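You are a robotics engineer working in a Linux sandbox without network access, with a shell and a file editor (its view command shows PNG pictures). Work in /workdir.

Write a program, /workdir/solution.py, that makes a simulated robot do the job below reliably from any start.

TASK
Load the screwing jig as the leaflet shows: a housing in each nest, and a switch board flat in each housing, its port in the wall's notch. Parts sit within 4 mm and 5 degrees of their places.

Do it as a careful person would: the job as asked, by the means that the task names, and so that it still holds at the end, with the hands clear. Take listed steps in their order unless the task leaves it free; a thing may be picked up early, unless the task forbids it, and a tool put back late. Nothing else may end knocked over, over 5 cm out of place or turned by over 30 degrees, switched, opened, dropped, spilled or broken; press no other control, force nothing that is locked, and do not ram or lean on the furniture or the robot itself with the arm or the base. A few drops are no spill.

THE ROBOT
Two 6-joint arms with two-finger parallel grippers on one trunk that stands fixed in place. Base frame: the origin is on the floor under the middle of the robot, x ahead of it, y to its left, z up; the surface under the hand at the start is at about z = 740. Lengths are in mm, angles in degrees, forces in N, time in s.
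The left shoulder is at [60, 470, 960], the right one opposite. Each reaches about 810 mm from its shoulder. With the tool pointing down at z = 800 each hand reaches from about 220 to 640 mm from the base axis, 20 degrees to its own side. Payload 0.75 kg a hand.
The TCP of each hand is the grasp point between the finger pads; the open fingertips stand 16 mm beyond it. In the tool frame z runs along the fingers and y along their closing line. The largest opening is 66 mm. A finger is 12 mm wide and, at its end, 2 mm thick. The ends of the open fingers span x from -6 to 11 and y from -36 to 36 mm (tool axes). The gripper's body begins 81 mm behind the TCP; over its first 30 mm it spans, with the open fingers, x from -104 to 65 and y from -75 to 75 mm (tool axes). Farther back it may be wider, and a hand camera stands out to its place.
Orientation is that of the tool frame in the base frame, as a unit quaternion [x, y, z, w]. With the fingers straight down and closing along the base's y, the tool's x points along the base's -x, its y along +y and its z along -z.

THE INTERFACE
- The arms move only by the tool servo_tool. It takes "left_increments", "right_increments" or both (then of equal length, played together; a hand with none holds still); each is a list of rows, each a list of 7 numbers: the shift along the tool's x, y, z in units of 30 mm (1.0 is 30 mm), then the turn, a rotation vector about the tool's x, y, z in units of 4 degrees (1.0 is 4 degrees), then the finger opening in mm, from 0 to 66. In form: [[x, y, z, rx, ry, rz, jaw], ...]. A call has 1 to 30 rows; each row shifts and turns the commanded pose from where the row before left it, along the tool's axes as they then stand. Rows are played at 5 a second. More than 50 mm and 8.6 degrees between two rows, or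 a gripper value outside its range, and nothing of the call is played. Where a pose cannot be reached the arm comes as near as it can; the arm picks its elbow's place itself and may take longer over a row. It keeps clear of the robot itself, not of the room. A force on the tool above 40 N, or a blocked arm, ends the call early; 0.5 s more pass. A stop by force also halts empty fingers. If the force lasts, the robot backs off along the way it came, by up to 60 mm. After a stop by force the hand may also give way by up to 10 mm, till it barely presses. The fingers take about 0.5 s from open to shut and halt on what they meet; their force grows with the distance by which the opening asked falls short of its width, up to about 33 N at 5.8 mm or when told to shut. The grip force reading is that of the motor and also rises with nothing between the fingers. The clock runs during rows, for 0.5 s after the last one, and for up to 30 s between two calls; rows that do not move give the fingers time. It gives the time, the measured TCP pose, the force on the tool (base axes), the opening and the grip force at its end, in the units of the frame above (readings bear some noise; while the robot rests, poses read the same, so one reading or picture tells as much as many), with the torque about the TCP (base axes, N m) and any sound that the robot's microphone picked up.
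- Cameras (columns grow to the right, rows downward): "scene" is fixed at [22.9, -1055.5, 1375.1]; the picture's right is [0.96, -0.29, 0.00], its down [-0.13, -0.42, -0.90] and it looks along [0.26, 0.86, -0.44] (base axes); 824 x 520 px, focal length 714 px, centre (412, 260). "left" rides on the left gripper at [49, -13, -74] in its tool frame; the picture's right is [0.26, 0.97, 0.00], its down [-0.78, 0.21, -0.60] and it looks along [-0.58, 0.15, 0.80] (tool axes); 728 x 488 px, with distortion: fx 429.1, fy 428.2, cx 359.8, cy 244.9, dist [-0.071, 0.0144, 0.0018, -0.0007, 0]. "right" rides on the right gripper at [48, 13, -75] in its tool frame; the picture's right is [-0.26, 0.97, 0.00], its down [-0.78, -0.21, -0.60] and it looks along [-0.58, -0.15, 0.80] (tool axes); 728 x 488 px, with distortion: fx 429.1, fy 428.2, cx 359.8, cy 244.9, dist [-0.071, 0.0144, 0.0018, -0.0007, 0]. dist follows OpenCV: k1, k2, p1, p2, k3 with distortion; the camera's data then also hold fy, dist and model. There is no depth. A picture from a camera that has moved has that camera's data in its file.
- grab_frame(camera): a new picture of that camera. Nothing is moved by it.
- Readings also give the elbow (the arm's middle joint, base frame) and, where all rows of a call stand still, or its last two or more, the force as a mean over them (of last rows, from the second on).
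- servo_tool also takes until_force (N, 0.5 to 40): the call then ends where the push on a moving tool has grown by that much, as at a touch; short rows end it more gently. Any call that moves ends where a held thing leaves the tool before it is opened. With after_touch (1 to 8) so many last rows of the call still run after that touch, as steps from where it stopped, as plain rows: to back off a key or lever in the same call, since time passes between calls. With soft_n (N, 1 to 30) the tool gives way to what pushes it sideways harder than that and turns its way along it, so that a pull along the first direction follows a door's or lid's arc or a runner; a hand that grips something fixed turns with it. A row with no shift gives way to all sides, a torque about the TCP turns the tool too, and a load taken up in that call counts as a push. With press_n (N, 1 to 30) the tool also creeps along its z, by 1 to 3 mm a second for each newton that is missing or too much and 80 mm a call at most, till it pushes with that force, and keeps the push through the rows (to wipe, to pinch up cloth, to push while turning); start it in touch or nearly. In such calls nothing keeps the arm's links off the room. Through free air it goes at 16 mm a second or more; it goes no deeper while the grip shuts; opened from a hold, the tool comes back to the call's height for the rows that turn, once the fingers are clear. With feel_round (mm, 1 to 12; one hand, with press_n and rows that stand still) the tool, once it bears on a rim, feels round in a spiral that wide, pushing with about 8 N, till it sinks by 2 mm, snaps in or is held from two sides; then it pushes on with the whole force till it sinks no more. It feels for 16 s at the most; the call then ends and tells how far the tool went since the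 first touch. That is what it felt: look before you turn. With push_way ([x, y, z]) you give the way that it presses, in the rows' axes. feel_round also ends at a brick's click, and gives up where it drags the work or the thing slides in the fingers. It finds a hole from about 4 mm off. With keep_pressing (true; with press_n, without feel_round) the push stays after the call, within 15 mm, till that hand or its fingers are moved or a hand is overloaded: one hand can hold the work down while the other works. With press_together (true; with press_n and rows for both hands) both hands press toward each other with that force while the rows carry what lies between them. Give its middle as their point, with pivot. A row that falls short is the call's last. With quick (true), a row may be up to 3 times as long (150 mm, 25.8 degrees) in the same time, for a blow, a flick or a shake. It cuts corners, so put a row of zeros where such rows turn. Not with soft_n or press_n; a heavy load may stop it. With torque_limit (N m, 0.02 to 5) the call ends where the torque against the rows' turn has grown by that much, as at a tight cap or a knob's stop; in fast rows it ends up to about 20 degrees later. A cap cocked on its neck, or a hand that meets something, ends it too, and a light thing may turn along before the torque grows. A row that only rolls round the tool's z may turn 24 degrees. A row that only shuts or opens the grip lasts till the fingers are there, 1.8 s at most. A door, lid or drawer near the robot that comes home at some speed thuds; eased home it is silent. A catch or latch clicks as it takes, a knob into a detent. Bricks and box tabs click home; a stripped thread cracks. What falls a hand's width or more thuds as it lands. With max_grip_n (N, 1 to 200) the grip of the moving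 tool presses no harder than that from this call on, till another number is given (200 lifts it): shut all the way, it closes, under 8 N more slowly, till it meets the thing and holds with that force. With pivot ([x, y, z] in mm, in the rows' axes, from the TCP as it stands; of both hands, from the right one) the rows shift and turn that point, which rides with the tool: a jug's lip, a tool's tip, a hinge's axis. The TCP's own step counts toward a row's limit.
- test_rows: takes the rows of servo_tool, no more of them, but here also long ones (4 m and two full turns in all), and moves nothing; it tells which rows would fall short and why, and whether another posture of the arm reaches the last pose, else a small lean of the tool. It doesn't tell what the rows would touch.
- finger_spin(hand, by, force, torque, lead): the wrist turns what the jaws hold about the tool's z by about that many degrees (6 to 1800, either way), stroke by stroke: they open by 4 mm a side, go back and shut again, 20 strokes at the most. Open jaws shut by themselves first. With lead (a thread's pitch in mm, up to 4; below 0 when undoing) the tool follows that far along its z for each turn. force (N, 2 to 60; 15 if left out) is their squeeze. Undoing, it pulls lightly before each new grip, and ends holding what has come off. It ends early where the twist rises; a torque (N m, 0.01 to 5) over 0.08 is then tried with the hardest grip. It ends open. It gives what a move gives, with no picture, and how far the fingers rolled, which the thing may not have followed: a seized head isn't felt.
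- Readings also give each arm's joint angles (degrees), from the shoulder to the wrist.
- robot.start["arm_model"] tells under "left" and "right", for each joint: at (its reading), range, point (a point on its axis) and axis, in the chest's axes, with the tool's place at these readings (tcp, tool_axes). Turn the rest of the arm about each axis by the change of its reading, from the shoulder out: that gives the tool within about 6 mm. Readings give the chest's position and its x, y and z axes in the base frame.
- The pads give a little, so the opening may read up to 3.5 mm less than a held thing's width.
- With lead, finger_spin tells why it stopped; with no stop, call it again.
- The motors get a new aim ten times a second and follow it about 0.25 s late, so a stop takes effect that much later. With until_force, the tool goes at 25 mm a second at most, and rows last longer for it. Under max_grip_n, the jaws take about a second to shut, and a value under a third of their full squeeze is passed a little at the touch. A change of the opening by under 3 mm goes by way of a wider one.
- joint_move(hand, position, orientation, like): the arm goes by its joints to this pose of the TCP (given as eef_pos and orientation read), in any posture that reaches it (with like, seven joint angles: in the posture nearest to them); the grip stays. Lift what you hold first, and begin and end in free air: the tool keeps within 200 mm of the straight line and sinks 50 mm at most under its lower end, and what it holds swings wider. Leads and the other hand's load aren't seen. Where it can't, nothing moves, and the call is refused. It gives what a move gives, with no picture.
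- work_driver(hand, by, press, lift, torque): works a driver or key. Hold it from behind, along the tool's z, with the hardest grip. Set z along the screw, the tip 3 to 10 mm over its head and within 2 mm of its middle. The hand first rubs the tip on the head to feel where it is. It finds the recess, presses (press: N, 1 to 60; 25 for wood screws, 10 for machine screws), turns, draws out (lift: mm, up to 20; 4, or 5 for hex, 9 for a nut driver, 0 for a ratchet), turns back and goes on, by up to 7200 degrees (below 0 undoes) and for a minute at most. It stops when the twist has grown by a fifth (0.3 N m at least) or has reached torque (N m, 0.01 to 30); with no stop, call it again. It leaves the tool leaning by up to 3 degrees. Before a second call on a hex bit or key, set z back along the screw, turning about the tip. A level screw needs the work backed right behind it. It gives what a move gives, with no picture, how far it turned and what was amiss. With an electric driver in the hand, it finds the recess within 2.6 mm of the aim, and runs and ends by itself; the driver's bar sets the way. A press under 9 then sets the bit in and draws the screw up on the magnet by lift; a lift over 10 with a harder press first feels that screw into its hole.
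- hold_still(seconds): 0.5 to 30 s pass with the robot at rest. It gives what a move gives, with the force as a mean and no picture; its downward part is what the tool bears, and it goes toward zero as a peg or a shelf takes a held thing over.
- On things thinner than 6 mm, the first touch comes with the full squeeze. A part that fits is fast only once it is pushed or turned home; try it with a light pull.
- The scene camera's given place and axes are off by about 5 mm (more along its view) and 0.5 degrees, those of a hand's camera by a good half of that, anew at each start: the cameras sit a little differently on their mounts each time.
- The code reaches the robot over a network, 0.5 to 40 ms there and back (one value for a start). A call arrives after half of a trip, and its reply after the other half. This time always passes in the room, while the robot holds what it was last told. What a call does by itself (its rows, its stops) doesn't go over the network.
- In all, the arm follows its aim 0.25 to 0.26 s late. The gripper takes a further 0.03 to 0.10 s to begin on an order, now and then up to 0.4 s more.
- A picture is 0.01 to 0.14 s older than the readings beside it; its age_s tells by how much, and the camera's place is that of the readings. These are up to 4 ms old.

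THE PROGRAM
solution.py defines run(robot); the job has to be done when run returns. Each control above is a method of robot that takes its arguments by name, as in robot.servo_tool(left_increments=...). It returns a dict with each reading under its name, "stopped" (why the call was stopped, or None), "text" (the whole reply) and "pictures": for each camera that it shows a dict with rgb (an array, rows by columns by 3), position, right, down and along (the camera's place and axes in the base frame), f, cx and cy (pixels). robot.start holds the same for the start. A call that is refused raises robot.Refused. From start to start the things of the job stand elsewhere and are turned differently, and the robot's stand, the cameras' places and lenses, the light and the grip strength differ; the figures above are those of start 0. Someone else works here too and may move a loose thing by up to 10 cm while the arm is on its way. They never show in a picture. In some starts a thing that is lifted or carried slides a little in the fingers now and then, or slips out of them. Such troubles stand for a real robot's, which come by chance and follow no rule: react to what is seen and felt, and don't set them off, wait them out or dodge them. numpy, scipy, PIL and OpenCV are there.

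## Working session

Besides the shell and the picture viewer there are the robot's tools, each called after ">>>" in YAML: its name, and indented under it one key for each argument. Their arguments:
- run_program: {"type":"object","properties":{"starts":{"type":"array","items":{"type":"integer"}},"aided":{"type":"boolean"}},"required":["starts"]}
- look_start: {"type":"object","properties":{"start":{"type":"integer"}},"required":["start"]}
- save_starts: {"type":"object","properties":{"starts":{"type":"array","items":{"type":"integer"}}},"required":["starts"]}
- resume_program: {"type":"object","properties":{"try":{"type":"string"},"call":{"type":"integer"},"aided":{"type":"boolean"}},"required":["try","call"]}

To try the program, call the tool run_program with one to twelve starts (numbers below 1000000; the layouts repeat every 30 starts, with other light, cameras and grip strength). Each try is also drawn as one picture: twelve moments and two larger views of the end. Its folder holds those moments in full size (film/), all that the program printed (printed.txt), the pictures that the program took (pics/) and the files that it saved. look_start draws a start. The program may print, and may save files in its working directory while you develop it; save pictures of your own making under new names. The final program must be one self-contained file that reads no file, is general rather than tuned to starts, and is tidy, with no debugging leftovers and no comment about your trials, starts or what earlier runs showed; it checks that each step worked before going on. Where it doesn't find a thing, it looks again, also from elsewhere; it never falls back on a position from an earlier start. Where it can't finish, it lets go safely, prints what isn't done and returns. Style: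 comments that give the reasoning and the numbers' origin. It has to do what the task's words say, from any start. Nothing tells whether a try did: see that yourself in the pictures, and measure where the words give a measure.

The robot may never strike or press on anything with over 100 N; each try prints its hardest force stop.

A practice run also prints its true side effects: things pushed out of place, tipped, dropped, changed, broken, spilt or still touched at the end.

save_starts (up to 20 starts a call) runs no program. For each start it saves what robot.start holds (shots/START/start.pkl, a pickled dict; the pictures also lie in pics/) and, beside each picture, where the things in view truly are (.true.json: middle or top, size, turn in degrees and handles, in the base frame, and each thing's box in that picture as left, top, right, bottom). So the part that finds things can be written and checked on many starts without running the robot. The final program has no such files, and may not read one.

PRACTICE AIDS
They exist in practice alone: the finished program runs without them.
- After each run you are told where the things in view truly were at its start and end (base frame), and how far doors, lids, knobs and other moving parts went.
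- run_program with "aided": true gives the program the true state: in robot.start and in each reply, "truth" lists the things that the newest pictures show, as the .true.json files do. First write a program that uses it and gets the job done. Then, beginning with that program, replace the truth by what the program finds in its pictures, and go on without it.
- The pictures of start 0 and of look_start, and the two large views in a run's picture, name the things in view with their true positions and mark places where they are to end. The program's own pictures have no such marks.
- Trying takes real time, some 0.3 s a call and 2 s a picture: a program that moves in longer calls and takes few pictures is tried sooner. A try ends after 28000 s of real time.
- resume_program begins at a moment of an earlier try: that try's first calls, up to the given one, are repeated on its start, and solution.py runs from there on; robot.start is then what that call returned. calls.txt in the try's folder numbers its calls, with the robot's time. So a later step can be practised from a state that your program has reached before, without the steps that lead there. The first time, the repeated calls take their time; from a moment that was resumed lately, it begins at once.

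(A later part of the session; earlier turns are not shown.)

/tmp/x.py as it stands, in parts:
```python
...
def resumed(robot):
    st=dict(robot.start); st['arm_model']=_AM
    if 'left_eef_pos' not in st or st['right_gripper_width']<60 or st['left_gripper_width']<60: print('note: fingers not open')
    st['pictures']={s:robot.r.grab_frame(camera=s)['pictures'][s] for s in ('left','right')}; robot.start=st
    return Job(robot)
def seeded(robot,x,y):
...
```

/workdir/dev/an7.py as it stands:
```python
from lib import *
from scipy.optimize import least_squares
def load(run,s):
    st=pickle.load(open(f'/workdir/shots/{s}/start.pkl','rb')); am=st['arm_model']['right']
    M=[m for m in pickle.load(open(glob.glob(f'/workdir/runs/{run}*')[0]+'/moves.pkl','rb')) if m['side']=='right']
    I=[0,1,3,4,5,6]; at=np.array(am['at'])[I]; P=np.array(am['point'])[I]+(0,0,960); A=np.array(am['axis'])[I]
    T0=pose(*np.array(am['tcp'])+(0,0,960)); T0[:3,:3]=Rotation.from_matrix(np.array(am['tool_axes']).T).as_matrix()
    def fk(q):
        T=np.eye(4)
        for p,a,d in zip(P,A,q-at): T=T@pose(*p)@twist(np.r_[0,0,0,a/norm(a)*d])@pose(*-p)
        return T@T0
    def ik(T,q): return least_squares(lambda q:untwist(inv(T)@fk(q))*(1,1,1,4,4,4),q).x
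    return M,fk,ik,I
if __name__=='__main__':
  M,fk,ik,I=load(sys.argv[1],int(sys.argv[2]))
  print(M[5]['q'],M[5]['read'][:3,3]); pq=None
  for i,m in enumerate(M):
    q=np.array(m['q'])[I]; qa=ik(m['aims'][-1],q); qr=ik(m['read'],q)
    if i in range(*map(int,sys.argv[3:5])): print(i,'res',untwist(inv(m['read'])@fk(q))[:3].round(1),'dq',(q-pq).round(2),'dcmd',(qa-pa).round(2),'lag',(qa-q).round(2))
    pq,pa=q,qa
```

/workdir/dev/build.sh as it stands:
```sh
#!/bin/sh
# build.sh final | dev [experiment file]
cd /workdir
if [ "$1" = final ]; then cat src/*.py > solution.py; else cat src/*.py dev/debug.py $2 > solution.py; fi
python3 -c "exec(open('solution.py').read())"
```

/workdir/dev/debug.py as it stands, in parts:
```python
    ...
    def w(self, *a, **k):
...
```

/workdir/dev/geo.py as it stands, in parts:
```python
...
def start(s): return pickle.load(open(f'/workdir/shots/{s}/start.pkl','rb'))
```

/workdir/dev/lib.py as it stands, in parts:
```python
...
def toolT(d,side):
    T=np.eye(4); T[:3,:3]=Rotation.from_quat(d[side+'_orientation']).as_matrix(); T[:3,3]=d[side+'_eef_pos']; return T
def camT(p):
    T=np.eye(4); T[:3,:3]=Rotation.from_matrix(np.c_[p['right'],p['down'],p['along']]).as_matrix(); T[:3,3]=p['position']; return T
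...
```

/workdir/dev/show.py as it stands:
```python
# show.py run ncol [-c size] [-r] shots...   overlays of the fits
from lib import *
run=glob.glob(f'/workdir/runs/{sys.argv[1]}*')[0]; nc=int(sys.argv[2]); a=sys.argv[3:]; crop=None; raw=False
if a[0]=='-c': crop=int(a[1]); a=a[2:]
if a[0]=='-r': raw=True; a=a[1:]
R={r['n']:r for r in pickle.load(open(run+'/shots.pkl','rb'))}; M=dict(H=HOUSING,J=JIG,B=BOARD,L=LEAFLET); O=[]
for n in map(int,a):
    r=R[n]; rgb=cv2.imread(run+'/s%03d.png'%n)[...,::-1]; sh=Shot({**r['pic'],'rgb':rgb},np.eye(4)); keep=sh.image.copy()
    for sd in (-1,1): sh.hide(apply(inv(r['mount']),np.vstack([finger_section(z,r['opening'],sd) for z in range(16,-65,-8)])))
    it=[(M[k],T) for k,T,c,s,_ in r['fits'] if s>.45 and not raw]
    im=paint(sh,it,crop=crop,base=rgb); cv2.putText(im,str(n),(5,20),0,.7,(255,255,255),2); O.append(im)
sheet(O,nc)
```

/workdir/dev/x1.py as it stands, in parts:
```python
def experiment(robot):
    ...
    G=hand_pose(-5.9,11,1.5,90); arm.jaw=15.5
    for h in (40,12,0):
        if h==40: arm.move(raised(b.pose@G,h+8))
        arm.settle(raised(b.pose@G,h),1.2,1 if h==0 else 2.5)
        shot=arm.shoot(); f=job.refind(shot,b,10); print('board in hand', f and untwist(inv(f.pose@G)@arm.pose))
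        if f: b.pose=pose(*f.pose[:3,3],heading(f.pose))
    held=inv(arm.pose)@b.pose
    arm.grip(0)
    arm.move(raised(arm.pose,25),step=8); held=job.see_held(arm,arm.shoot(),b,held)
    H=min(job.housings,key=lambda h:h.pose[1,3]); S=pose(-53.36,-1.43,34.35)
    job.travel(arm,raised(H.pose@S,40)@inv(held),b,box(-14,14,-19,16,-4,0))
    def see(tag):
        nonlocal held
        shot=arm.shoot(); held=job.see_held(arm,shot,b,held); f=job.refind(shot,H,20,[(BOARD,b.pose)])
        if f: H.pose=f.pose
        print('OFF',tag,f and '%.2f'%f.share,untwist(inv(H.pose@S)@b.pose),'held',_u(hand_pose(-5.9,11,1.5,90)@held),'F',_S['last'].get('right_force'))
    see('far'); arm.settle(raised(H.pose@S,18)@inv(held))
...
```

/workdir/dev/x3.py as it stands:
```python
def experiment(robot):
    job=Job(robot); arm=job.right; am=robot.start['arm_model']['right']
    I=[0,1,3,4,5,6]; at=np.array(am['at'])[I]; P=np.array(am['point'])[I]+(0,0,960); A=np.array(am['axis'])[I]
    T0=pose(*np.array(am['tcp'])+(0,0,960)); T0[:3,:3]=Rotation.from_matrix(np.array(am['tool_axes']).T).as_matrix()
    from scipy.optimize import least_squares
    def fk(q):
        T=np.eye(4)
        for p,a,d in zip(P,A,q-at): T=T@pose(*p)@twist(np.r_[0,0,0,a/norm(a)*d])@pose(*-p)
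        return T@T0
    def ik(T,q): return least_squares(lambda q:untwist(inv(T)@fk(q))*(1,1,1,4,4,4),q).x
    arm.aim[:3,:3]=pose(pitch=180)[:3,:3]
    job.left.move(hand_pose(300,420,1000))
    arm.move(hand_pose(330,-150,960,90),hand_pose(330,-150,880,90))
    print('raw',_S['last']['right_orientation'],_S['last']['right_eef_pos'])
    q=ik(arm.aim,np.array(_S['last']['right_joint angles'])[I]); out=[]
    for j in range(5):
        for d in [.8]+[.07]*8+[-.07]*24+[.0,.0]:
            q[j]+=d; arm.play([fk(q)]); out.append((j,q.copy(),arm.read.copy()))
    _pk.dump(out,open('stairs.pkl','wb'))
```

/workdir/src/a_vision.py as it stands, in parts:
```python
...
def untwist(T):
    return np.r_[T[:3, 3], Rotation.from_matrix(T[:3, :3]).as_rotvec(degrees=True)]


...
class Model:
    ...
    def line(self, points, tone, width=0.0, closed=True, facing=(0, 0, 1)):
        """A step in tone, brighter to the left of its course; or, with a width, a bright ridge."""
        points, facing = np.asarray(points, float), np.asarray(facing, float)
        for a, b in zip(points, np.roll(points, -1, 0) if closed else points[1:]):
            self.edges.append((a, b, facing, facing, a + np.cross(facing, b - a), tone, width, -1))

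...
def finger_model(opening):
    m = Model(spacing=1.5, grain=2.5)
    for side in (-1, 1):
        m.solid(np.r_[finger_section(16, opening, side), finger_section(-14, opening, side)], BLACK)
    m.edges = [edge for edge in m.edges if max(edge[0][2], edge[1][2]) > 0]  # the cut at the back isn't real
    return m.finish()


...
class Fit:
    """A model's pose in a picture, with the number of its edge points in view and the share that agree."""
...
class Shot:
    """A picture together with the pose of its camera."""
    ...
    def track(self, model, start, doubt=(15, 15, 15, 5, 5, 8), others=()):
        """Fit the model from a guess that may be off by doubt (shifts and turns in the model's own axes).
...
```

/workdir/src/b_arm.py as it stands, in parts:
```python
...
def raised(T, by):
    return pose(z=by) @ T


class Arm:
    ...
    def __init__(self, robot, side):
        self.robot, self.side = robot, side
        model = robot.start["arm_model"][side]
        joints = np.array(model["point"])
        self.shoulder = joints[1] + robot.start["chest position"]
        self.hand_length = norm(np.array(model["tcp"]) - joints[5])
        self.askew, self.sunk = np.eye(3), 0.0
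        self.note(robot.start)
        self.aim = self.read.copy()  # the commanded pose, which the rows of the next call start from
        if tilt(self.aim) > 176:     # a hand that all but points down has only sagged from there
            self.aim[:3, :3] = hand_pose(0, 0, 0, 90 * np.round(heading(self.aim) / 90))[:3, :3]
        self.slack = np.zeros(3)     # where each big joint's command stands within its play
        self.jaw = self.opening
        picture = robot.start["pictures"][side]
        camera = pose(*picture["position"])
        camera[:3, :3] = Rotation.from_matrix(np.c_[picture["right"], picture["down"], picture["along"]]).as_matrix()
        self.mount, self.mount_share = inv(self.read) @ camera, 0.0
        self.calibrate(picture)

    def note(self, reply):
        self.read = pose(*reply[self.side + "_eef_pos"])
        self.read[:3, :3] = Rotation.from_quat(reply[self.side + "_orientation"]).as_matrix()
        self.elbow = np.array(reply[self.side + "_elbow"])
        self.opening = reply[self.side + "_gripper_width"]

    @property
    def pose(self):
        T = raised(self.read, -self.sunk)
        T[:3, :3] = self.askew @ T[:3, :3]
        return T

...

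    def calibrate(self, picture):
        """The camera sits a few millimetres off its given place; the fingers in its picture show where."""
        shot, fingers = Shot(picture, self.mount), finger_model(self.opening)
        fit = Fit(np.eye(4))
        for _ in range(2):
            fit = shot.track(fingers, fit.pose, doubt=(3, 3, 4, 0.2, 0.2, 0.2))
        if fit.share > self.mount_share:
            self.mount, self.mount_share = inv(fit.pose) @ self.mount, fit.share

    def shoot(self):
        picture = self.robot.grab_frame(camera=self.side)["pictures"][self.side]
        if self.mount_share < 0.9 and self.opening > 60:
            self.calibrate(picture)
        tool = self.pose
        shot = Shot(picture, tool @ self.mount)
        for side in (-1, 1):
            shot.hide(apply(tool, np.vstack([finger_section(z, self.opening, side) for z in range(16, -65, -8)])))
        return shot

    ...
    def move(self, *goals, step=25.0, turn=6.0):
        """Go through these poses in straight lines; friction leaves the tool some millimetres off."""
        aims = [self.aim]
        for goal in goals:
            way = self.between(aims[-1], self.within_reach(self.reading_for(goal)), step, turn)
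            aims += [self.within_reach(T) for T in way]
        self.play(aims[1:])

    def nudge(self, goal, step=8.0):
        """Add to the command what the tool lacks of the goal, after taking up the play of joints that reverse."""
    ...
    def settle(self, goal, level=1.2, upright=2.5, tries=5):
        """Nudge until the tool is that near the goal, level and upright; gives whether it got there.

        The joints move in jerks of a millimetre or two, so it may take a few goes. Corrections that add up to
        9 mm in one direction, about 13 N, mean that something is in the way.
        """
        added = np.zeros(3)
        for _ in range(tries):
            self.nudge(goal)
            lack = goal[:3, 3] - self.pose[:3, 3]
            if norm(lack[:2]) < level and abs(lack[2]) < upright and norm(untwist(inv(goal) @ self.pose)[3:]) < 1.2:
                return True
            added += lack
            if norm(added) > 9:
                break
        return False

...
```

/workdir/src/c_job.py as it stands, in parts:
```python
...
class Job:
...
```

View /workdir/runs/015_start2/film.png

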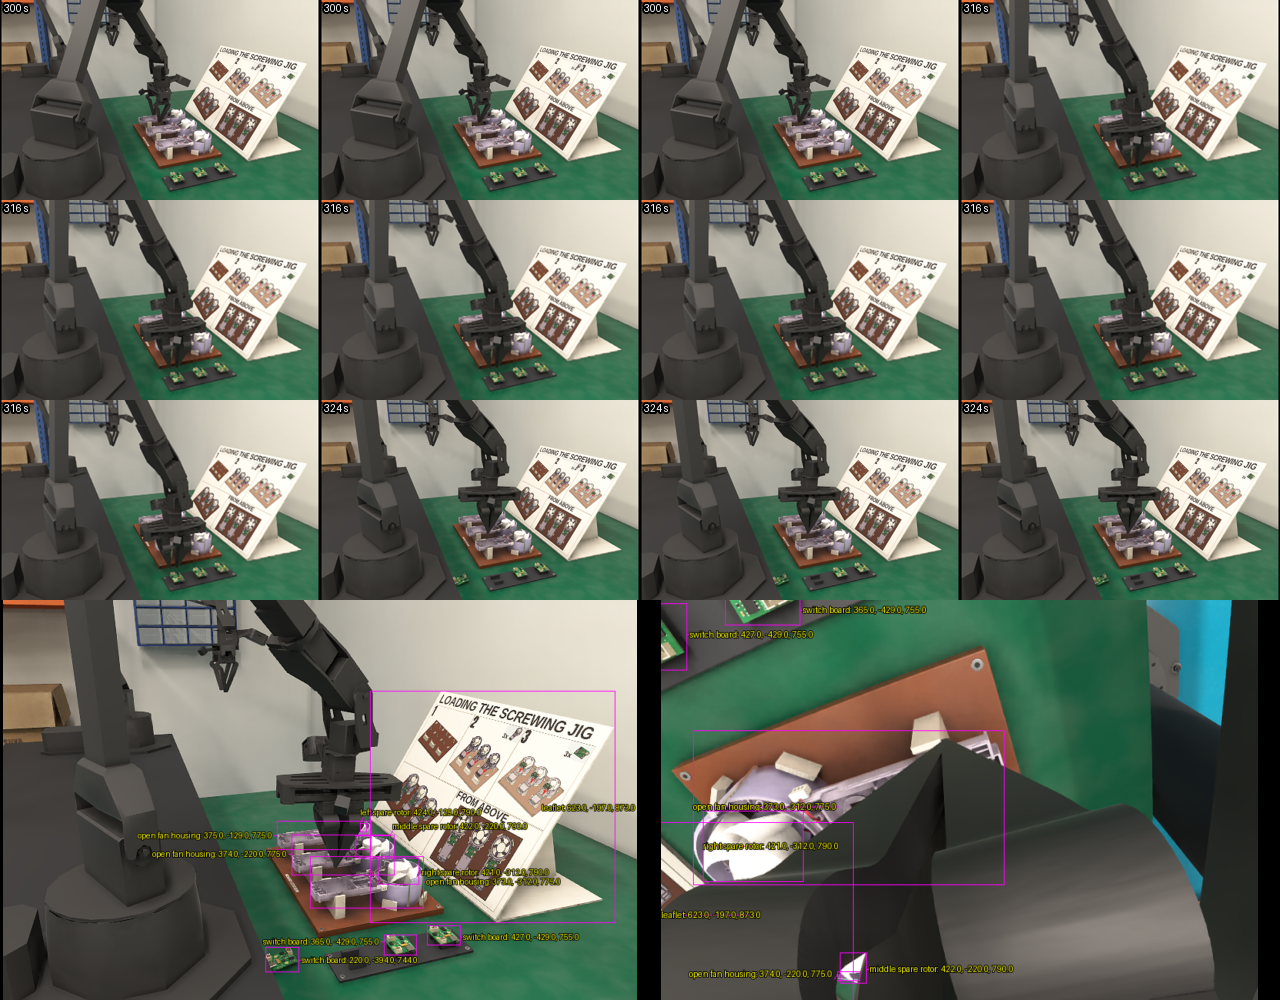

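```bash
cd /workdir && python3 - <<'EOF'
s=open('dev/res.py').read()
s=s.replace("    return Job(robot)","    job=Job(robot)\n    for a in (job.left,job.right): a.aim=a.read@pose(pitch=1.0)\n    return job")
open('dev/res.py','w').write(s)
s=open('dev/x1.py').read()
s=s.replace("arm.move(raised(arm.pose,25),step=8); held","arm.nudge(raised(arm.pose,14)); held")
open('dev/x1.py','w').write(s)
EOF
cat dev/res.py dev/x1.py > /tmp/x.py; dev/build.sh dev /tmp/x.py
```

```text
(no output)
```

>>> resume_program:
  try: "010_start2"
  call: 222
  aided: true

```text
start 2: the program ran to its end; ended at 321 s after 18 calls; force stops 1, the hardest at 42 N; side effects: sj pcb0 is still touched; picture: runs/016_start2/film.png
truly, at the start (base frame, mm): open fan housing middle [329.0, -27.0, 765.0], turned -83.0 degrees; switch board middle [303.0, -429.0, 755.0], turned -90.0 degrees; open fan housing middle [314.0, 113.0, 765.0], turned -89.0 degrees; switch board middle [365.0, -429.0, 755.0], turned -90.0 degrees; open fan housing middle [425.0, 229.0, 765.0], turned -82.0 degrees; switch board middle [427.0, -429.0, 755.0], turned -90.0 degrees; right spare rotor middle [377.0, -21.0, 780.0], turned to 0.0 degrees (shut 0.0, open 360.0); middle spare rotor middle [362.0, 113.0, 780.0], turned to -0.0 degrees (shut 0.0, open 360.0); left spare rotor middle [473.0, 236.0, 780.0], turned to -0.0 degrees (shut 0.0, open 360.0); leaflet middle [623.0, -197.0, 873.0], turned -91.0 degrees
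truly, at the end (base frame, mm): open fan housing middle [373.0, -312.0, 775.0], turned -90.0 degrees; switch board middle [303.0, -429.0, 755.0], turned -90.0 degrees; open fan housing middle [374.0, -220.0, 775.0], turned -90.0 degrees; switch board middle [365.0, -429.0, 755.0], turned -90.0 degrees; open fan housing middle [375.0, -129.0, 775.0], turned -90.0 degrees; switch board middle [427.0, -429.0, 755.0], turned -90.0 degrees; right spare rotor middle [421.0, -312.0, 790.0], turned to -0.3 degrees (shut 0.0, open 360.0); middle spare rotor middle [422.0, -220.0, 790.0], turned to 1.0 degrees (shut 0.0, open 360.0); leaflet middle [623.0, -197.0, 873.0], turned -91.0 degrees
truly, parts that move: right spare rotor turns from 0 (shut) to 360 (open) degrees: 0 at the start, -0.3 to 0 on the way, -0.3 at the end; middle spare rotor turns from 0 (shut) to 360 (open) degrees: -0 at the start, -0 to 1 on the way, 1 at the end; left spare rotor turns from 0 (shut) to 360 (open) degrees: -0 at the start, -1.6 to -0 on the way, -1.6 at the end
!! settle the right arm was stopped: stopped in row 2 (right hand): the force on the tool passed its limit at 42 N (the readings are from after the st
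<run_path>.Setback: the right arm was stopped: stopped in row 2 (right hand): the force on the tool passed its limit at 42 N (the readings are from after the stop); the commanded pose is now the measu
```

```bash
cd /workdir && grep -v '~' runs/016*/log.txt | cut -c1-170 | grep -v '^  File\|^    ' | head -40; python3 dev/show.py 016 2 3 4
```

```text
. c1 t304 r rows8 [ 289.9 -214.7  971.7   -0.2   -1.7    0.9] lag [-1.2 -4.3 -5.7] F [6.6, 6.2, 0.8] w 66.0  
# shot 1 c2 right askew [0. 0. 0.] sunk 0.0
. c3 t308 r rows16 [ 384.  -467.5  900.7   89.5   -1.8   -1.3] lag [ 2.7 -7.1 -4.7] F [-7.4, 0.3, 0.4] w 66.0  
# shot 2 c4 right askew [ 1.1 -0.9  0. ] sunk -0.2
< see_jig True
< see_housings ()
. c5 t311 r rows6 [ 311.4 -404.4  829.7   88.9   -1.7   -2.2] lag [-8.6 -5.6 -8.1] F [1.7, -0.8, 3.7] w 15.9  
> settle [ 302.8 -410.   813.7   88.9   -0.     0. ] 1.20 2.50
 . c6 t313 r rows4 [ 301.9 -408.1  813.4   88.4   -0.1   -0.2] lag [-7.8 -7.4 -7.9] F [1.1, -0.6, 3.2] w 15.9  
 . c7 t314 r rows2 [ 301.1 -410.8  811.8   88.9    0.     0.1] lag [-1.4 -7.6 -4.4] F [-6.4, -1.8, 1.3] w 15.9  
 . c8 t314 r rows2 [ 302.5 -410.6  812.9   88.9   -0.     0.2] lag [ 0.7 -5.4 -0.2] F [-1.1, -0.8, -6.6] w 15.9  
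< settle True
# shot 3 c9 right askew [-0.5 -1.4  0. ] sunk -1.0
board in hand [ -0.8  -3.2 -42.4   0.1  -1.1  -0.5]
> settle [ 299.  -412.4  782.8   88.4   -0.     0. ] 1.20 2.50
 . c10 t316 r rows5 [ 302.6 -410.9  784.8   88.9   -0.     0. ] lag [-8.8 -9.9 -7.4] F [1.0, 0.3, 4.1] w 15.9  
 . c11 t317 r rows2 [ 298.5 -412.6  781.9   88.1    0.1    0. ] lag [-8.2 -9.7 -6.4] F [2.7, 0.7, 2.0] w 15.9  
< settle True
# shot 4 c12 right askew [-0.5 -1.4  0. ] sunk -1.0
board in hand [  0.6   0.8 -11.9   0.1  -0.6   0.3]
> settle [ 299.3 -412.4  770.2   88.4   -0.     0. ] 1.20 1
 . c13 t318 r rows3 [ 298.7 -411.9  772.3   88.2   -0.2    0. ] lag [ -7.7 -10.2  -8.7] F [-2.6, 1.0, 14.0] w 15.6  
 . c14 t319 r rows2 [ 299.  -412.   772.1   88.2   -0.1    0. ] lag [-4.7 -9.9 -9.9] F [-10.4, -2.3, 22.1] w 15.6  
 . c15 t320 r rows2 [ 299.2 -412.   772.    88.2    0.     0.1] lag [ -4.6 -10.4 -11.7] F [-13.8, -2.6, 32.4] w 15.6  
 . c16 t321 r rows2 [ 298.9 -411.8  772.3   88.4    0.     0.1] lag [0. 0. 0.] F [-0.2, 1.4, 2.9] w 15.6 stopped in row 2 (right hand): the force on the tool passed its l
!! settle the right arm was stopped: stopped in row 2 (right hand): the force on the tool passed its limit at 42 N (the readings are from after the stop); the commanded p
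Traceback (most recent call last):
<run_path>.Setback: the right arm was stopped: stopped in row 2 (right hand): the force on the tool passed its limit at 42 N (the readings are from after the stop); the c
```

View /tmp/m0.png

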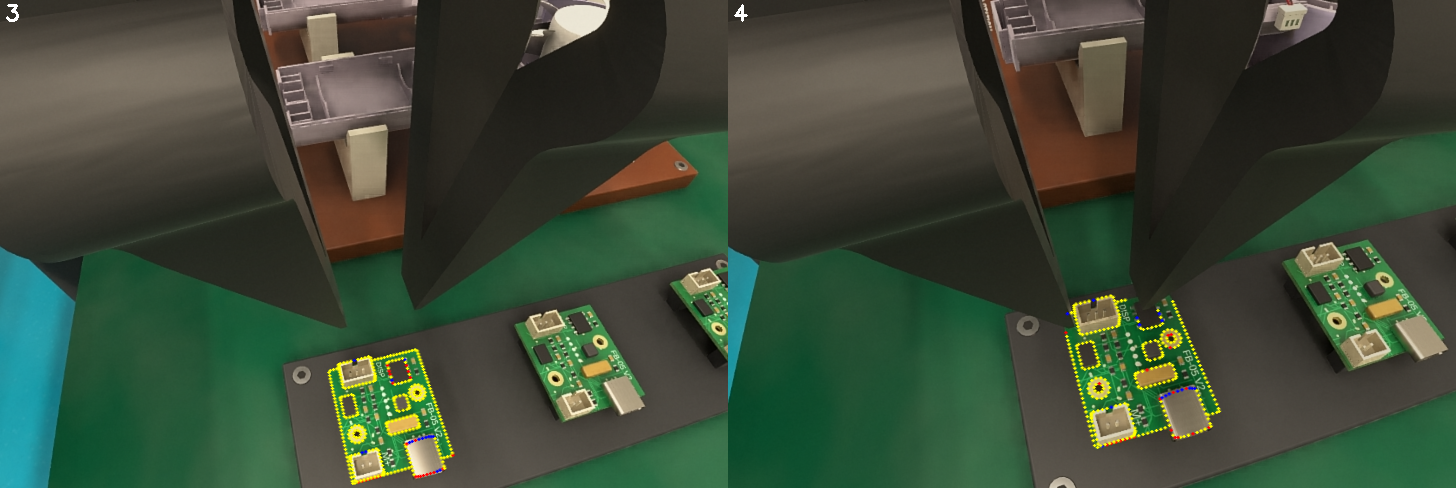

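```bash
cd /workdir/dev && cat > t5.py <<'EOF'
from lib import *
st=pickle.load(open('/workdir/shots/2/start.pkl','rb'))
for side in ['right']:
  nom=inv(toolT(st,side))@camT(st['pictures'][side])
  for run in sys.argv[1:]:
    d=glob.glob(f'/workdir/runs/{run}*')[0]; R=[r for r in pickle.load(open(d+'/shots.pkl','rb')) if r['side']==side]
    print(run,'used',untwist(R[-1]['mount']@inv(nom)))
    for r in R[:: 1 if len(R)<15 else 3]:
        sh=Shot({**r['pic'],'rgb':cv2.imread(d+'/s%03d.png'%r['n'])[...,::-1]},nom); m=finger_model(r['opening']); o=[]
        for dz in (-5,0,5):
            f=Fit(pose(*nom[:3,2]*dz))
            for _ in range(2): f=sh.track(m,f.pose,doubt=(3,3,4,.2,.2,.2))
            o.append('%s %.2f n%d'%(untwist(inv(f.pose))[:3].round(1),f.share,f.count))
        print(' ',r['n'],r['opening'],*o)
EOF
python3 t5.py 010 015 016
```

```text
010 used [ 1.72  0.91  3.21 -0.06  0.07  0.08]
  1 66.0 [-1.  -1.8  9.5] 0.63 n102 [1.7 0.9 3.2] 0.96 n102 [1.7 0.9 3.2] 0.96 n102
  5 60.0 [-1.  -1.6  9.3] 0.51 n102 [-1.  -1.6  9.3] 0.51 n102 [-1.  -1.6  9.3] 0.51 n102
  8 41.4 [1.6 0.8 3.7] 0.75 n102 [1.6 0.8 3.6] 0.75 n102 [1.6 0.8 3.6] 0.75 n102
  19 60.5 [-0.9 -1.6  9.3] 0.60 n102 [1.7 0.9 3.1] 0.80 n102 [1.7 0.9 3.1] 0.80 n102
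  22 60.5 [-0.9 -1.6  9.3] 0.58 n102 [-0.9 -1.6  9.3] 0.57 n102 [-0.9 -1.6  9.3] 0.58 n102
  25 60.5 [-0.9 -1.6  9.3] 0.61 n102 [1.7 0.9 3.2] 0.79 n102 [1.7 0.9 3.1] 0.79 n102
  28 60.5 [-0.9 -1.6  9.3] 0.60 n102 [-0.9 -1.6  9.3] 0.60 n102 [ 5.7  4.6 -5.8] 0.52 n102
  31 60.5 [-0.9 -1.6  9.3] 0.58 n102 [-0.9 -1.6  9.3] 0.57 n102 [ 5.5  4.4 -5.3] 0.52 n102
  34 41.4 [1.  0.3 5.2] 0.71 n102 [1.6 0.8 3.6] 0.69 n102 [1.6 0.8 3.5] 0.68 n102
  37 41.4 [1.2 0.5 4.8] 0.60 n102 [1.6 0.8 3.6] 0.56 n102 [ 3.1  0.8 -0.2] 0.44 n102
  48 60.5 [-0.9 -1.6  9.2] 0.59 n102 [-0.9 -1.6  9.2] 0.59 n102 [1.7 0.9 3.2] 0.74 n102
  51 60.5 [-0.9 -1.6  9.3] 0.62 n102 [1.7 0.9 3.2] 0.83 n102 [1.7 0.9 3.2] 0.83 n102
  54 60.5 [-0.9 -1.6  9.3] 0.68 n102 [-0.9 -1.6  9.3] 0.67 n102 [1.8 0.9 3.1] 0.75 n102
  57 60.5 [-0.9 -1.6  9.3] 0.55 n102 [-0.9 -1.6  9.3] 0.55 n102 [1.7 0.9 3.1] 0.75 n102
  60 60.5 [-0.9 -1.6  9.3] 0.59 n102 [-0.9 -1.6  9.3] 0.59 n102 [1.7 0.9 3.2] 0.79 n102
  63 60.5 [-0.9 -1.6  9.3] 0.64 n102 [-0.9 -1.6  9.3] 0.64 n102 [1.7 0.9 3.1] 0.80 n102
  66 60.5 [-0.9 -1.7  9.3] 0.68 n102 [-0.9 -1.7  9.3] 0.67 n102 [1.7 0.9 3.2] 0.77 n102
  69 60.5 [-0.9 -1.6  9.3] 0.63 n102 [-0.9 -1.6  9.3] 0.62 n102 [1.7 0.9 3.2] 0.81 n102
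  72 60.5 [-0.9 -1.6  9.3] 0.59 n102 [-0.9 -1.6  9.3] 0.59 n102 [1.8 0.9 3.1] 0.61 n102
015 used [ 1.71  0.9   3.22 -0.06  0.08  0.06]
  1 66.0 [1.7 0.9 3.2] 0.93 n102 [1.7 0.9 3.2] 0.93 n102 [1.7 0.9 3.2] 0.92 n102
  2 66.0 [-1.  -1.8  9.4] 0.61 n102 [1.7 0.9 3.2] 0.95 n102 [1.7 0.9 3.2] 0.95 n102
  3 15.9 [1.1 0.5 4.8] 0.83 n102 [1.5 0.6 3.8] 0.83 n102 [2.2 1.  2.2] 0.74 n102
  4 15.9 [0.8 0.4 5.5] 0.77 n102 [1.3 0.6 4.2] 0.79 n102 [2.5 1.1 1.4] 0.69 n102
  5 15.9 [0.7 0.3 5.7] 0.77 n102 [0.9 0.4 5.1] 0.78 n102 [1.6 0.7 3.6] 0.75 n102
  6 9.0 [0.8 0.6 5.2] 0.84 n94 [1.6 0.8 3.4] 0.78 n94 [ 3.3  1.4 -0.5] 0.78 n94
016 used [-0.97 -1.87  9.48  0.01  0.04 -0.03]
  1 66.0 [1.7 0.9 3.3] 0.93 n102 [1.7 0.9 3.3] 0.93 n102 [1.7 0.9 3.3] 0.93 n102
  2 66.0 [-1.  -1.8  9.4] 0.64 n102 [1.7 0.9 3.2] 0.90 n102 [1.7 0.9 3.2] 0.90 n102
  3 15.9 [1.1 0.5 4.8] 0.83 n102 [1.5 0.6 3.9] 0.83 n102 [2.2 1.  2.2] 0.73 n102
  4 15.9 [0.7 0.3 5.6] 0.78 n102 [1.2 0.5 4.5] 0.76 n102 [2.1 0.9 2.3] 0.71 n102
```

```bash
cd /workdir && python3 - <<'EOF'
s=open('src/b_arm.py').read()
s=s.replace('''        self.mount, self.mount_share = inv(self.read) @ camera, 0.0
''','''        self.mount = self.given_mount = inv(self.read) @ camera
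        self.mount_share = 0.0
''')
a=s.index('    def calibrate'); b=s.index('    def shoot')
s=s[:a]+'''    def calibrate(self, picture):
        """The camera sits a few millimetres off its given place; the fingers in its picture show where.

        A finger's bevel runs beside its outline and fits fairly well too, so several distances are tried.
        """
        shot, fingers = Shot(picture, self.given_mount), finger_model(self.opening)
        for shift in (-9, -4.5, 0, 4.5, 9):
            fit = Fit(pose(*self.given_mount[:3, 2] * shift))
            for _ in range(2):
                fit = shot.track(fingers, fit.pose, doubt=(3, 3, 4, 0.2, 0.2, 0.2))
            if fit.share > self.mount_share:
                self.mount, self.mount_share = inv(fit.pose) @ self.given_mount, fit.share

'''+s[b:]
s=s.replace("self.opening > 60:","self.opening > 64:")
open('src/b_arm.py','w').write(s)
EOF
cd dev; cat > t6.py <<'EOF'
from lib import *
for s in range(30):
  st=pickle.load(open(f'/workdir/shots/{s}/start.pkl','rb')); line=[]
  for side in ['left','right']:
    nom=inv(toolT(st,side))@camT(st['pictures'][side]); sh=Shot(st['pictures'][side],nom); m=finger_model(st[side+'_gripper_width']); o=[]
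    for dz in (-9,-4.5,0,4.5,9):
        f=Fit(pose(*nom[:3,2]*dz))
        for _ in range(2): f=sh.track(m,f.pose,doubt=(3,3,4,.2,.2,.2))
        o.append((f.share,untwist(inv(f.pose))[:3]))
    b=max(o,key=lambda v:v[0]); sec=max([v[0] for v in o if norm(v[1]-b[1])>1],default=0)
    line.append('%5.1f %.2f/%.2f x%d'%(b[1]@nom[:3,2],b[0],sec,sum(norm(v[1]-b[1])<1 for v in o)))
  print(s,*line,sep=' | ',end='\n' if s%2 else '  ||  ')
EOF
python3 t6.py
```

```text
0 |  -3.7 0.98/0.00 x5 |   1.4 0.98/0.52 x4  ||  1 |   4.9 1.00/0.44 x4 |   2.5 0.97/0.64 x4
2 |  -4.7 0.93/0.00 x5 |   1.4 0.97/0.62 x3  ||  3 |   3.4 0.95/0.00 x5 |  -2.6 0.99/0.61 x4
4 |  -6.9 0.99/0.60 x4 |   2.2 0.91/0.64 x4  ||  5 |   0.2 0.96/0.55 x4 |  -4.3 0.93/0.72 x3
6 |   4.0 0.94/0.00 x5 |  -0.6 0.94/0.00 x5  ||  7 |  -1.9 0.98/0.00 x5 |  -2.5 1.00/0.61 x3
8 |   1.3 1.00/0.00 x5 |   1.9 1.00/0.59 x4  ||  9 |  -5.2 1.00/0.00 x5 |   3.4 0.94/0.00 x5
10 |  -0.2 1.00/0.00 x5 |   2.7 0.89/0.00 x5  ||  11 |  -3.7 1.00/0.62 x3 |  -1.5 0.90/0.00 x5
12 |  -2.2 0.96/0.00 x5 |   8.1 0.92/0.43 x3  ||  13 |  -3.4 1.00/0.00 x5 |   1.3 0.75/0.00 x5
14 |  -2.3 1.00/0.00 x5 |  -6.1 0.98/0.62 x3  ||  15 |   2.8 0.98/0.54 x3 |   3.2 0.94/0.00 x5
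16 |  -3.1 1.00/0.72 x4 |  -1.6 1.00/0.00 x5  ||  17 |   2.3 1.00/0.66 x3 |   0.6 1.00/0.00 x5
18 |  -1.6 0.85/0.64 x4 |  -1.7 0.97/0.71 x4  ||  19 |  -0.6 0.99/0.50 x4 |   0.2 0.97/0.60 x4
20 |   4.5 1.00/0.00 x5 |   2.5 0.98/0.00 x5  ||  21 |  -2.9 0.99/0.00 x5 |   0.4 1.00/0.60 x4
22 |  -0.6 0.96/0.00 x5 |   1.5 0.87/0.00 x5  ||  23 |   0.1 1.00/0.00 x5 |   1.1 1.00/0.00 x5
24 |   2.3 0.99/0.00 x5 |   0.3 1.00/0.61 x4  ||  25 |   4.0 0.87/0.59 x4 |  -2.9 0.92/0.00 x5
26 |  -2.2 0.97/0.34 x4 |   1.7 0.92/0.43 x4  ||  27 |   3.2 0.93/0.31 x4 |  -4.7 0.94/0.65 x3
28 |   5.4 1.00/0.00 x5 |   0.6 0.95/0.60 x4  ||  29 |   1.2 0.93/0.78 x2 |   7.3 0.90/0.00 x5
```

```bash
cd /workdir && python3 - <<'EOF'
s=open('src/b_arm.py').read()
s=s.replace('''        self.opening = reply[self.side + "_gripper_width"]
''','''        self.opening = reply[self.side + "_gripper_width"]
        self.borne = reply[self.side + "_force"][2]  # friction alone reads as up to 8 N
''')
s=s.replace('''        The joints move in jerks of a millimetre or two, so it may take a few goes. Corrections that add up to
        9 mm in one direction, about 13 N, mean that something is in the way.
''','''        The joints move in jerks of a millimetre or two, so it may take a few goes. A force from below, or
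        corrections that keep adding up in one direction, mean that something is in the way.
''')
s=s.replace("if norm(added) > 9:","if self.borne > 11 or norm(added) > 9:")
open('src/b_arm.py','w').write(s)
EOF
cat dev/res.py dev/x1.py > /tmp/x.py; dev/build.sh dev /tmp/x.py
```

```text
(no output)
```

>>> resume_program:
  try: "010_start2"
  call: 222
  aided: true

```text
start 2: the program ran to its end; ended at 422 s after 94 calls; force stops 0; side effects: sj pcb0 is still touched; picture: runs/017_start2/film.png
truly, at the start (base frame, mm): open fan housing middle [329.0, -27.0, 765.0], turned -83.0 degrees; switch board middle [303.0, -429.0, 755.0], turned -90.0 degrees; open fan housing middle [314.0, 113.0, 765.0], turned -89.0 degrees; switch board middle [365.0, -429.0, 755.0], turned -90.0 degrees; open fan housing middle [425.0, 229.0, 765.0], turned -82.0 degrees; switch board middle [427.0, -429.0, 755.0], turned -90.0 degrees; right spare rotor middle [377.0, -21.0, 780.0], turned to 0.0 degrees (shut 0.0, open 360.0); middle spare rotor middle [362.0, 113.0, 780.0], turned to -0.0 degrees (shut 0.0, open 360.0); left spare rotor middle [473.0, 236.0, 780.0], turned to -0.0 degrees (shut 0.0, open 360.0); leaflet middle [623.0, -197.0, 873.0], turned -91.0 degrees
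truly, at the end (base frame, mm): open fan housing middle [374.0, -312.0, 775.0], turned -90.0 degrees; switch board middle [365.0, -315.0, 797.0], turned -90.0 degrees; open fan housing middle [374.0, -220.0, 775.0], turned -90.0 degrees; switch board middle [365.0, -429.0, 755.0], turned -90.0 degrees; open fan housing middle [375.0, -129.0, 775.0], turned -90.0 degrees; switch board middle [427.0, -429.0, 755.0], turned -90.0 degrees; right spare rotor middle [423.0, -312.0, 790.0], turned to 0.3 degrees (shut 0.0, open 360.0); left spare rotor middle [424.0, -129.0, 790.0], turned to -1.6 degrees (shut 0.0, open 360.0); leaflet middle [623.0, -197.0, 873.0], turned -91.0 degrees
truly, parts that move: right spare rotor turns from 0 (shut) to 360 (open) degrees: 0 at the start, -0.5 to 0.3 on the way, 0.3 at the end; middle spare rotor turns from 0 (shut) to 360 (open) degrees: -0 at the start, -0 to 1 on the way, 1 at the end; left spare rotor turns from 0 (shut) to 360 (open) degrees: -0 at the start, -1.6 to -0 on the way, -1.6 at the end
OFF swayed 0.66 [ 0.8  0.3  0.3 -3.7 -0.  -0.4] held [ -0.3  -0.2   5.9   0.2  -1.  -26.1] F [2.9, 0.0, 1.4]
. c92 t422 r rows3 [ 359.7 -304.9  810.6   88.9  -23.6    1.6] lag [-1.4 -7.4 -3. ] F [0.1, 0.3, -6.8] w 9.0
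```

```bash
cd /workdir && grep 'OFF\|in hand' runs/017*/log.txt | cut -c1-150
```

```text
board in hand [ -1.3  -4.3 -43.3   0.1  -1.   -0.1]
board in hand [ -0.2  -0.2 -12.2   0.1  -0.9  -0.1]
board in hand [ 0.3 -0.2 -0.6 -0.2 -0.8  0.1]
OFF far 0.88 [-0.5  4.6 51.3  2.3 -0.9 -0.6] held [-0.3  0.   0.2  0.1  0.1 -0.8] F [-3.9, -3.6, 0.5]
OFF top 0.75 [ 0.7 -0.8 19.4 -0.5 -0.1  0.1] held [-0.3  0.   0.2  0.2  0.1 -0.9] F [8.9, 3.2, -4.0]
OFF --- 0 0
OFF hover 0.79 [ 0.3 -1.   7.2  0.2 -0.  -0.1] held [-0.3  0.   0.2  0.1 -0.  -0.9] F [7.1, 4.6, -5.2]
OFF down 0.79 [-1.7 -0.2  2.3 -4.4  3.7  0.2] held [-0.5 -0.2  1.2 -0.3  3.4 -5.4] F [-6.0, -4.6, 11.4]
OFF swayed 0.76 [-0.5  0.7  0.9 -6.5  0.2 -0. ] held [-0.4 -0.4  2.8 -0.3 -0.  -7.3] F [-0.7, -1.2, 3.4]
OFF top 0.72 [-1.4 -0.1 13.8 -6.8  0.2 -0.1] held [-0.4 -0.5  2.9 -0.3 -0.  -7.6] F [-0.1, -1.0, -5.8]
OFF --- 1.5 0
OFF hover 0.77 [ 1.  -1.2  7.1  1.5 -0.1  0.1] held [-0.4 -0.5  2.2 -0.2 -0.  -5.4] F [-7.1, -3.1, 1.7]
OFF down 0.76 [ 2.9 -0.2  2.4 -3.  -2.  -0.2] held [-0.3 -0.4  3.1 -0.2 -2.1 -8.4] F [-7.9, -4.6, 6.5]
OFF swayed 0.80 [ 0.8  0.9  0.7 -3.7 -2.3 -0. ] held [-0.4 -0.5  3.3 -0.5 -2.1 -8.6] F [-0.5, -1.1, 1.8]
OFF top 0.80 [-0.7  0.1 14.3 -3.9 -2.1  0.3] held [-0.4 -0.6  3.5 -0.5 -2.1 -8.8] F [-0.9, -0.3, -6.1]
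OFF --- -1.5 0
OFF hover 0.79 [-1.9 -0.8  5.8  0.1  0.2 -0.1] held [-0.3 -0.5  3.4 -0.5 -2.1 -8.7] F [-6.9, -3.1, 1.2]
OFF down 0.78 [-0.4  0.6 -0.3 -0.2 -0.   0.2] held [-0.3 -0.5  3.4 -0.5 -2.1 -8.9] F [1.6, -1.4, 4.0]
OFF swayed 0.76 [ 0.4  1.1 -0.5 -1.2  0.1  0. ] held [-0.4 -0.5  4.  -0.5 -1.7 -9.7] F [3.6, 1.5, 5.9]
OFF top 0.79 [-0.8  0.8 12.5 -0.8  0.2  0.3] held [-0.4 -0.5  4.  -0.5 -1.7 -9.7] F [0.6, -0.1, -5.3]
OFF --- 0 1.5
OFF hover 0.78 [ 0.5  1.4  7.8 -0.2 -0.3  0.4] held [-0.4 -0.5  4.1 -0.5 -1.7 -9.8] F [6.8, 4.2, -3.8]
OFF down 0.76 [-0.3  1.7  2.3 -0.5 -0.1  0.3] held [ -0.4  -0.5   4.3  -0.4  -1.7 -10.6] F [-4.9, -2.2, 12.9]
OFF swayed 0.76 [ 0.4  0.8 -0.6 -0.6  0.5  0.6] held [ -0.4  -0.3   4.4  -0.4  -1.2 -10.3] F [0.5, 0.0, 4.5]
OFF top 0.79 [-0.2  0.9 12.8 -0.2  0.7  0.5] held [ -0.4  -0.4   4.6  -0.4  -1.1 -10.3] F [1.7, 1.7, -5.3]
OFF --- 0 -1.5
OFF hover 0.78 [ 0.6 -0.9  7.6 -0.2 -0.1  0. ] held [ -0.4  -0.4   4.5  -0.4  -1.1 -10.1] F [0.4, 1.2, 4.9]
OFF down None [ 2.1 -0.   2.2 -2.8 -2.3 -0.8] held [ -0.4  -0.2   5.   -0.3  -2.8 -13. ] F [2.3, 0.6, 11.5]
OFF swayed None [ 1.6  0.3 -0.7 -1.2  0.1 -0.2] held [ -0.3  -0.2   4.3  -0.2  -0.6 -11.1] F [0.1, 1.7, 3.4]
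OFF top 0.77 [-1.  -0.3 11.8 -0.7  0.3  0.6] held [ -0.3  -0.3   4.4  -0.2  -0.4 -10.6] F [-0.5, 1.0, -5.8]
OFF --- 2 -1.5
OFF hover 0.74 [ 1.8 -2.   7.1 -0.1 -0.3 -0. ] held [ -0.3  -0.2   4.4  -0.1  -0.4 -10.5] F [1.1, -0.8, 3.7]
OFF down None [ 0.6 -2.9  2.2 -9.7  0.4 -0.3] held [ -0.3   0.    5.5   0.   -0.5 -19.9] F [-2.7, -2.3, 9.1]
OFF swayed None [  0.6  -0.5   1.1 -14.7  -1.    0.1] held [ -0.3  -0.1   6.1   0.3  -1.7 -25.1] F [-2.0, -1.1, 7.8]
OFF top 0.78 [ -0.6  -2.8  12.8 -14.5  -0.5  -0.5] held [ -0.3  -0.2   6.    0.2  -1.4 -24.6] F [-1.0, -0.3, -6.0]
OFF --- -2 1.5
OFF hover None [-2.   1.8  6.1  0.5  0.  -0.2] held [ -0.3  -0.2   5.7   0.   -1.3 -24.1] F [1.9, 0.1, -1.2]
OFF down 0.69 [-1.7 -0.2  3.  -3.  -0.8 -0.9] held [ -0.4  -0.1   6.    0.1  -2.1 -25.9] F [-7.2, -4.0, 8.3]
OFF swayed 0.66 [ 0.8  0.3  0.3 -3.7 -0.  -0.4] held [ -0.3  -0.2   5.9   0.2  -1.  -26.1] F [2.9, 0.0, 1.4]
```

```bash
cd /workdir
cd dev && cat > an9.py <<'EOF'
from lib import *
L1,L2=305.9,300.
def ang(w):
    d=norm(w); e=np.arcsin(w[2]/d); a=e+np.arccos((L1*L1+d*d-L2*L2)/(2*L1*d)); b=e-np.arccos((L2*L2+d*d-L1*L1)/(2*L2*d))
    return np.degrees([np.arctan2(w[1],w[0]),a,b-a])
from an7 import load
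for run,s in (('013_start5',5),('013_start16',16)):
    M,fk,ik,I=load(run,s); R=[]
    for m in M:
        q=np.array(m['q'])[I]; R.append(np.r_[norm(m['w'][:2]),ik(m['aims'][-1],q)-ik(m['read'],q)])
    R=np.array(R)
    for lo,hi in ((240,290),(390,450),(560,600)):
        r=R[(R[:,0]>lo)&(R[:,0]<hi)]; print(run,r[:,0].mean().round(),len(r),'p10',np.percentile(r[:,1:],10,0),'p90',np.percentile(r[:,1:],90,0))
EOF
python3 an9.py
```

```text
013_start5 246.0 38 p10 [-0.28 -0.11 -0.18 -0.24 -1.83 -0.28] p90 [ 0.4   0.99  0.81  0.17 -1.4   0.56]
013_start5 421.0 38 p10 [-0.2  -1.06 -0.33 -0.32 -1.53 -0.21] p90 [ 0.44  0.29  0.78  0.22 -0.91  0.45]
013_start5 578.0 38 p10 [-0.25 -2.5   0.46 -0.07 -1.91 -0.3 ] p90 [ 0.31 -0.57  1.83  0.2  -1.01  0.33]
013_start16 246.0 38 p10 [-0.41 -0.07  0.07 -0.18 -1.88 -0.21] p90 [ 0.4   1.03  0.93  0.26 -1.46  0.53]
013_start16 421.0 38 p10 [-0.23 -1.01 -0.02 -0.02 -1.5  -0.11] p90 [ 0.35  0.24  0.85  0.35 -1.03  0.42]
013_start16 578.0 38 p10 [-0.17 -2.47  0.67 -0.11 -2.04 -0.06] p90 [ 0.41 -0.58  2.24  0.15 -1.11  0.64]
```

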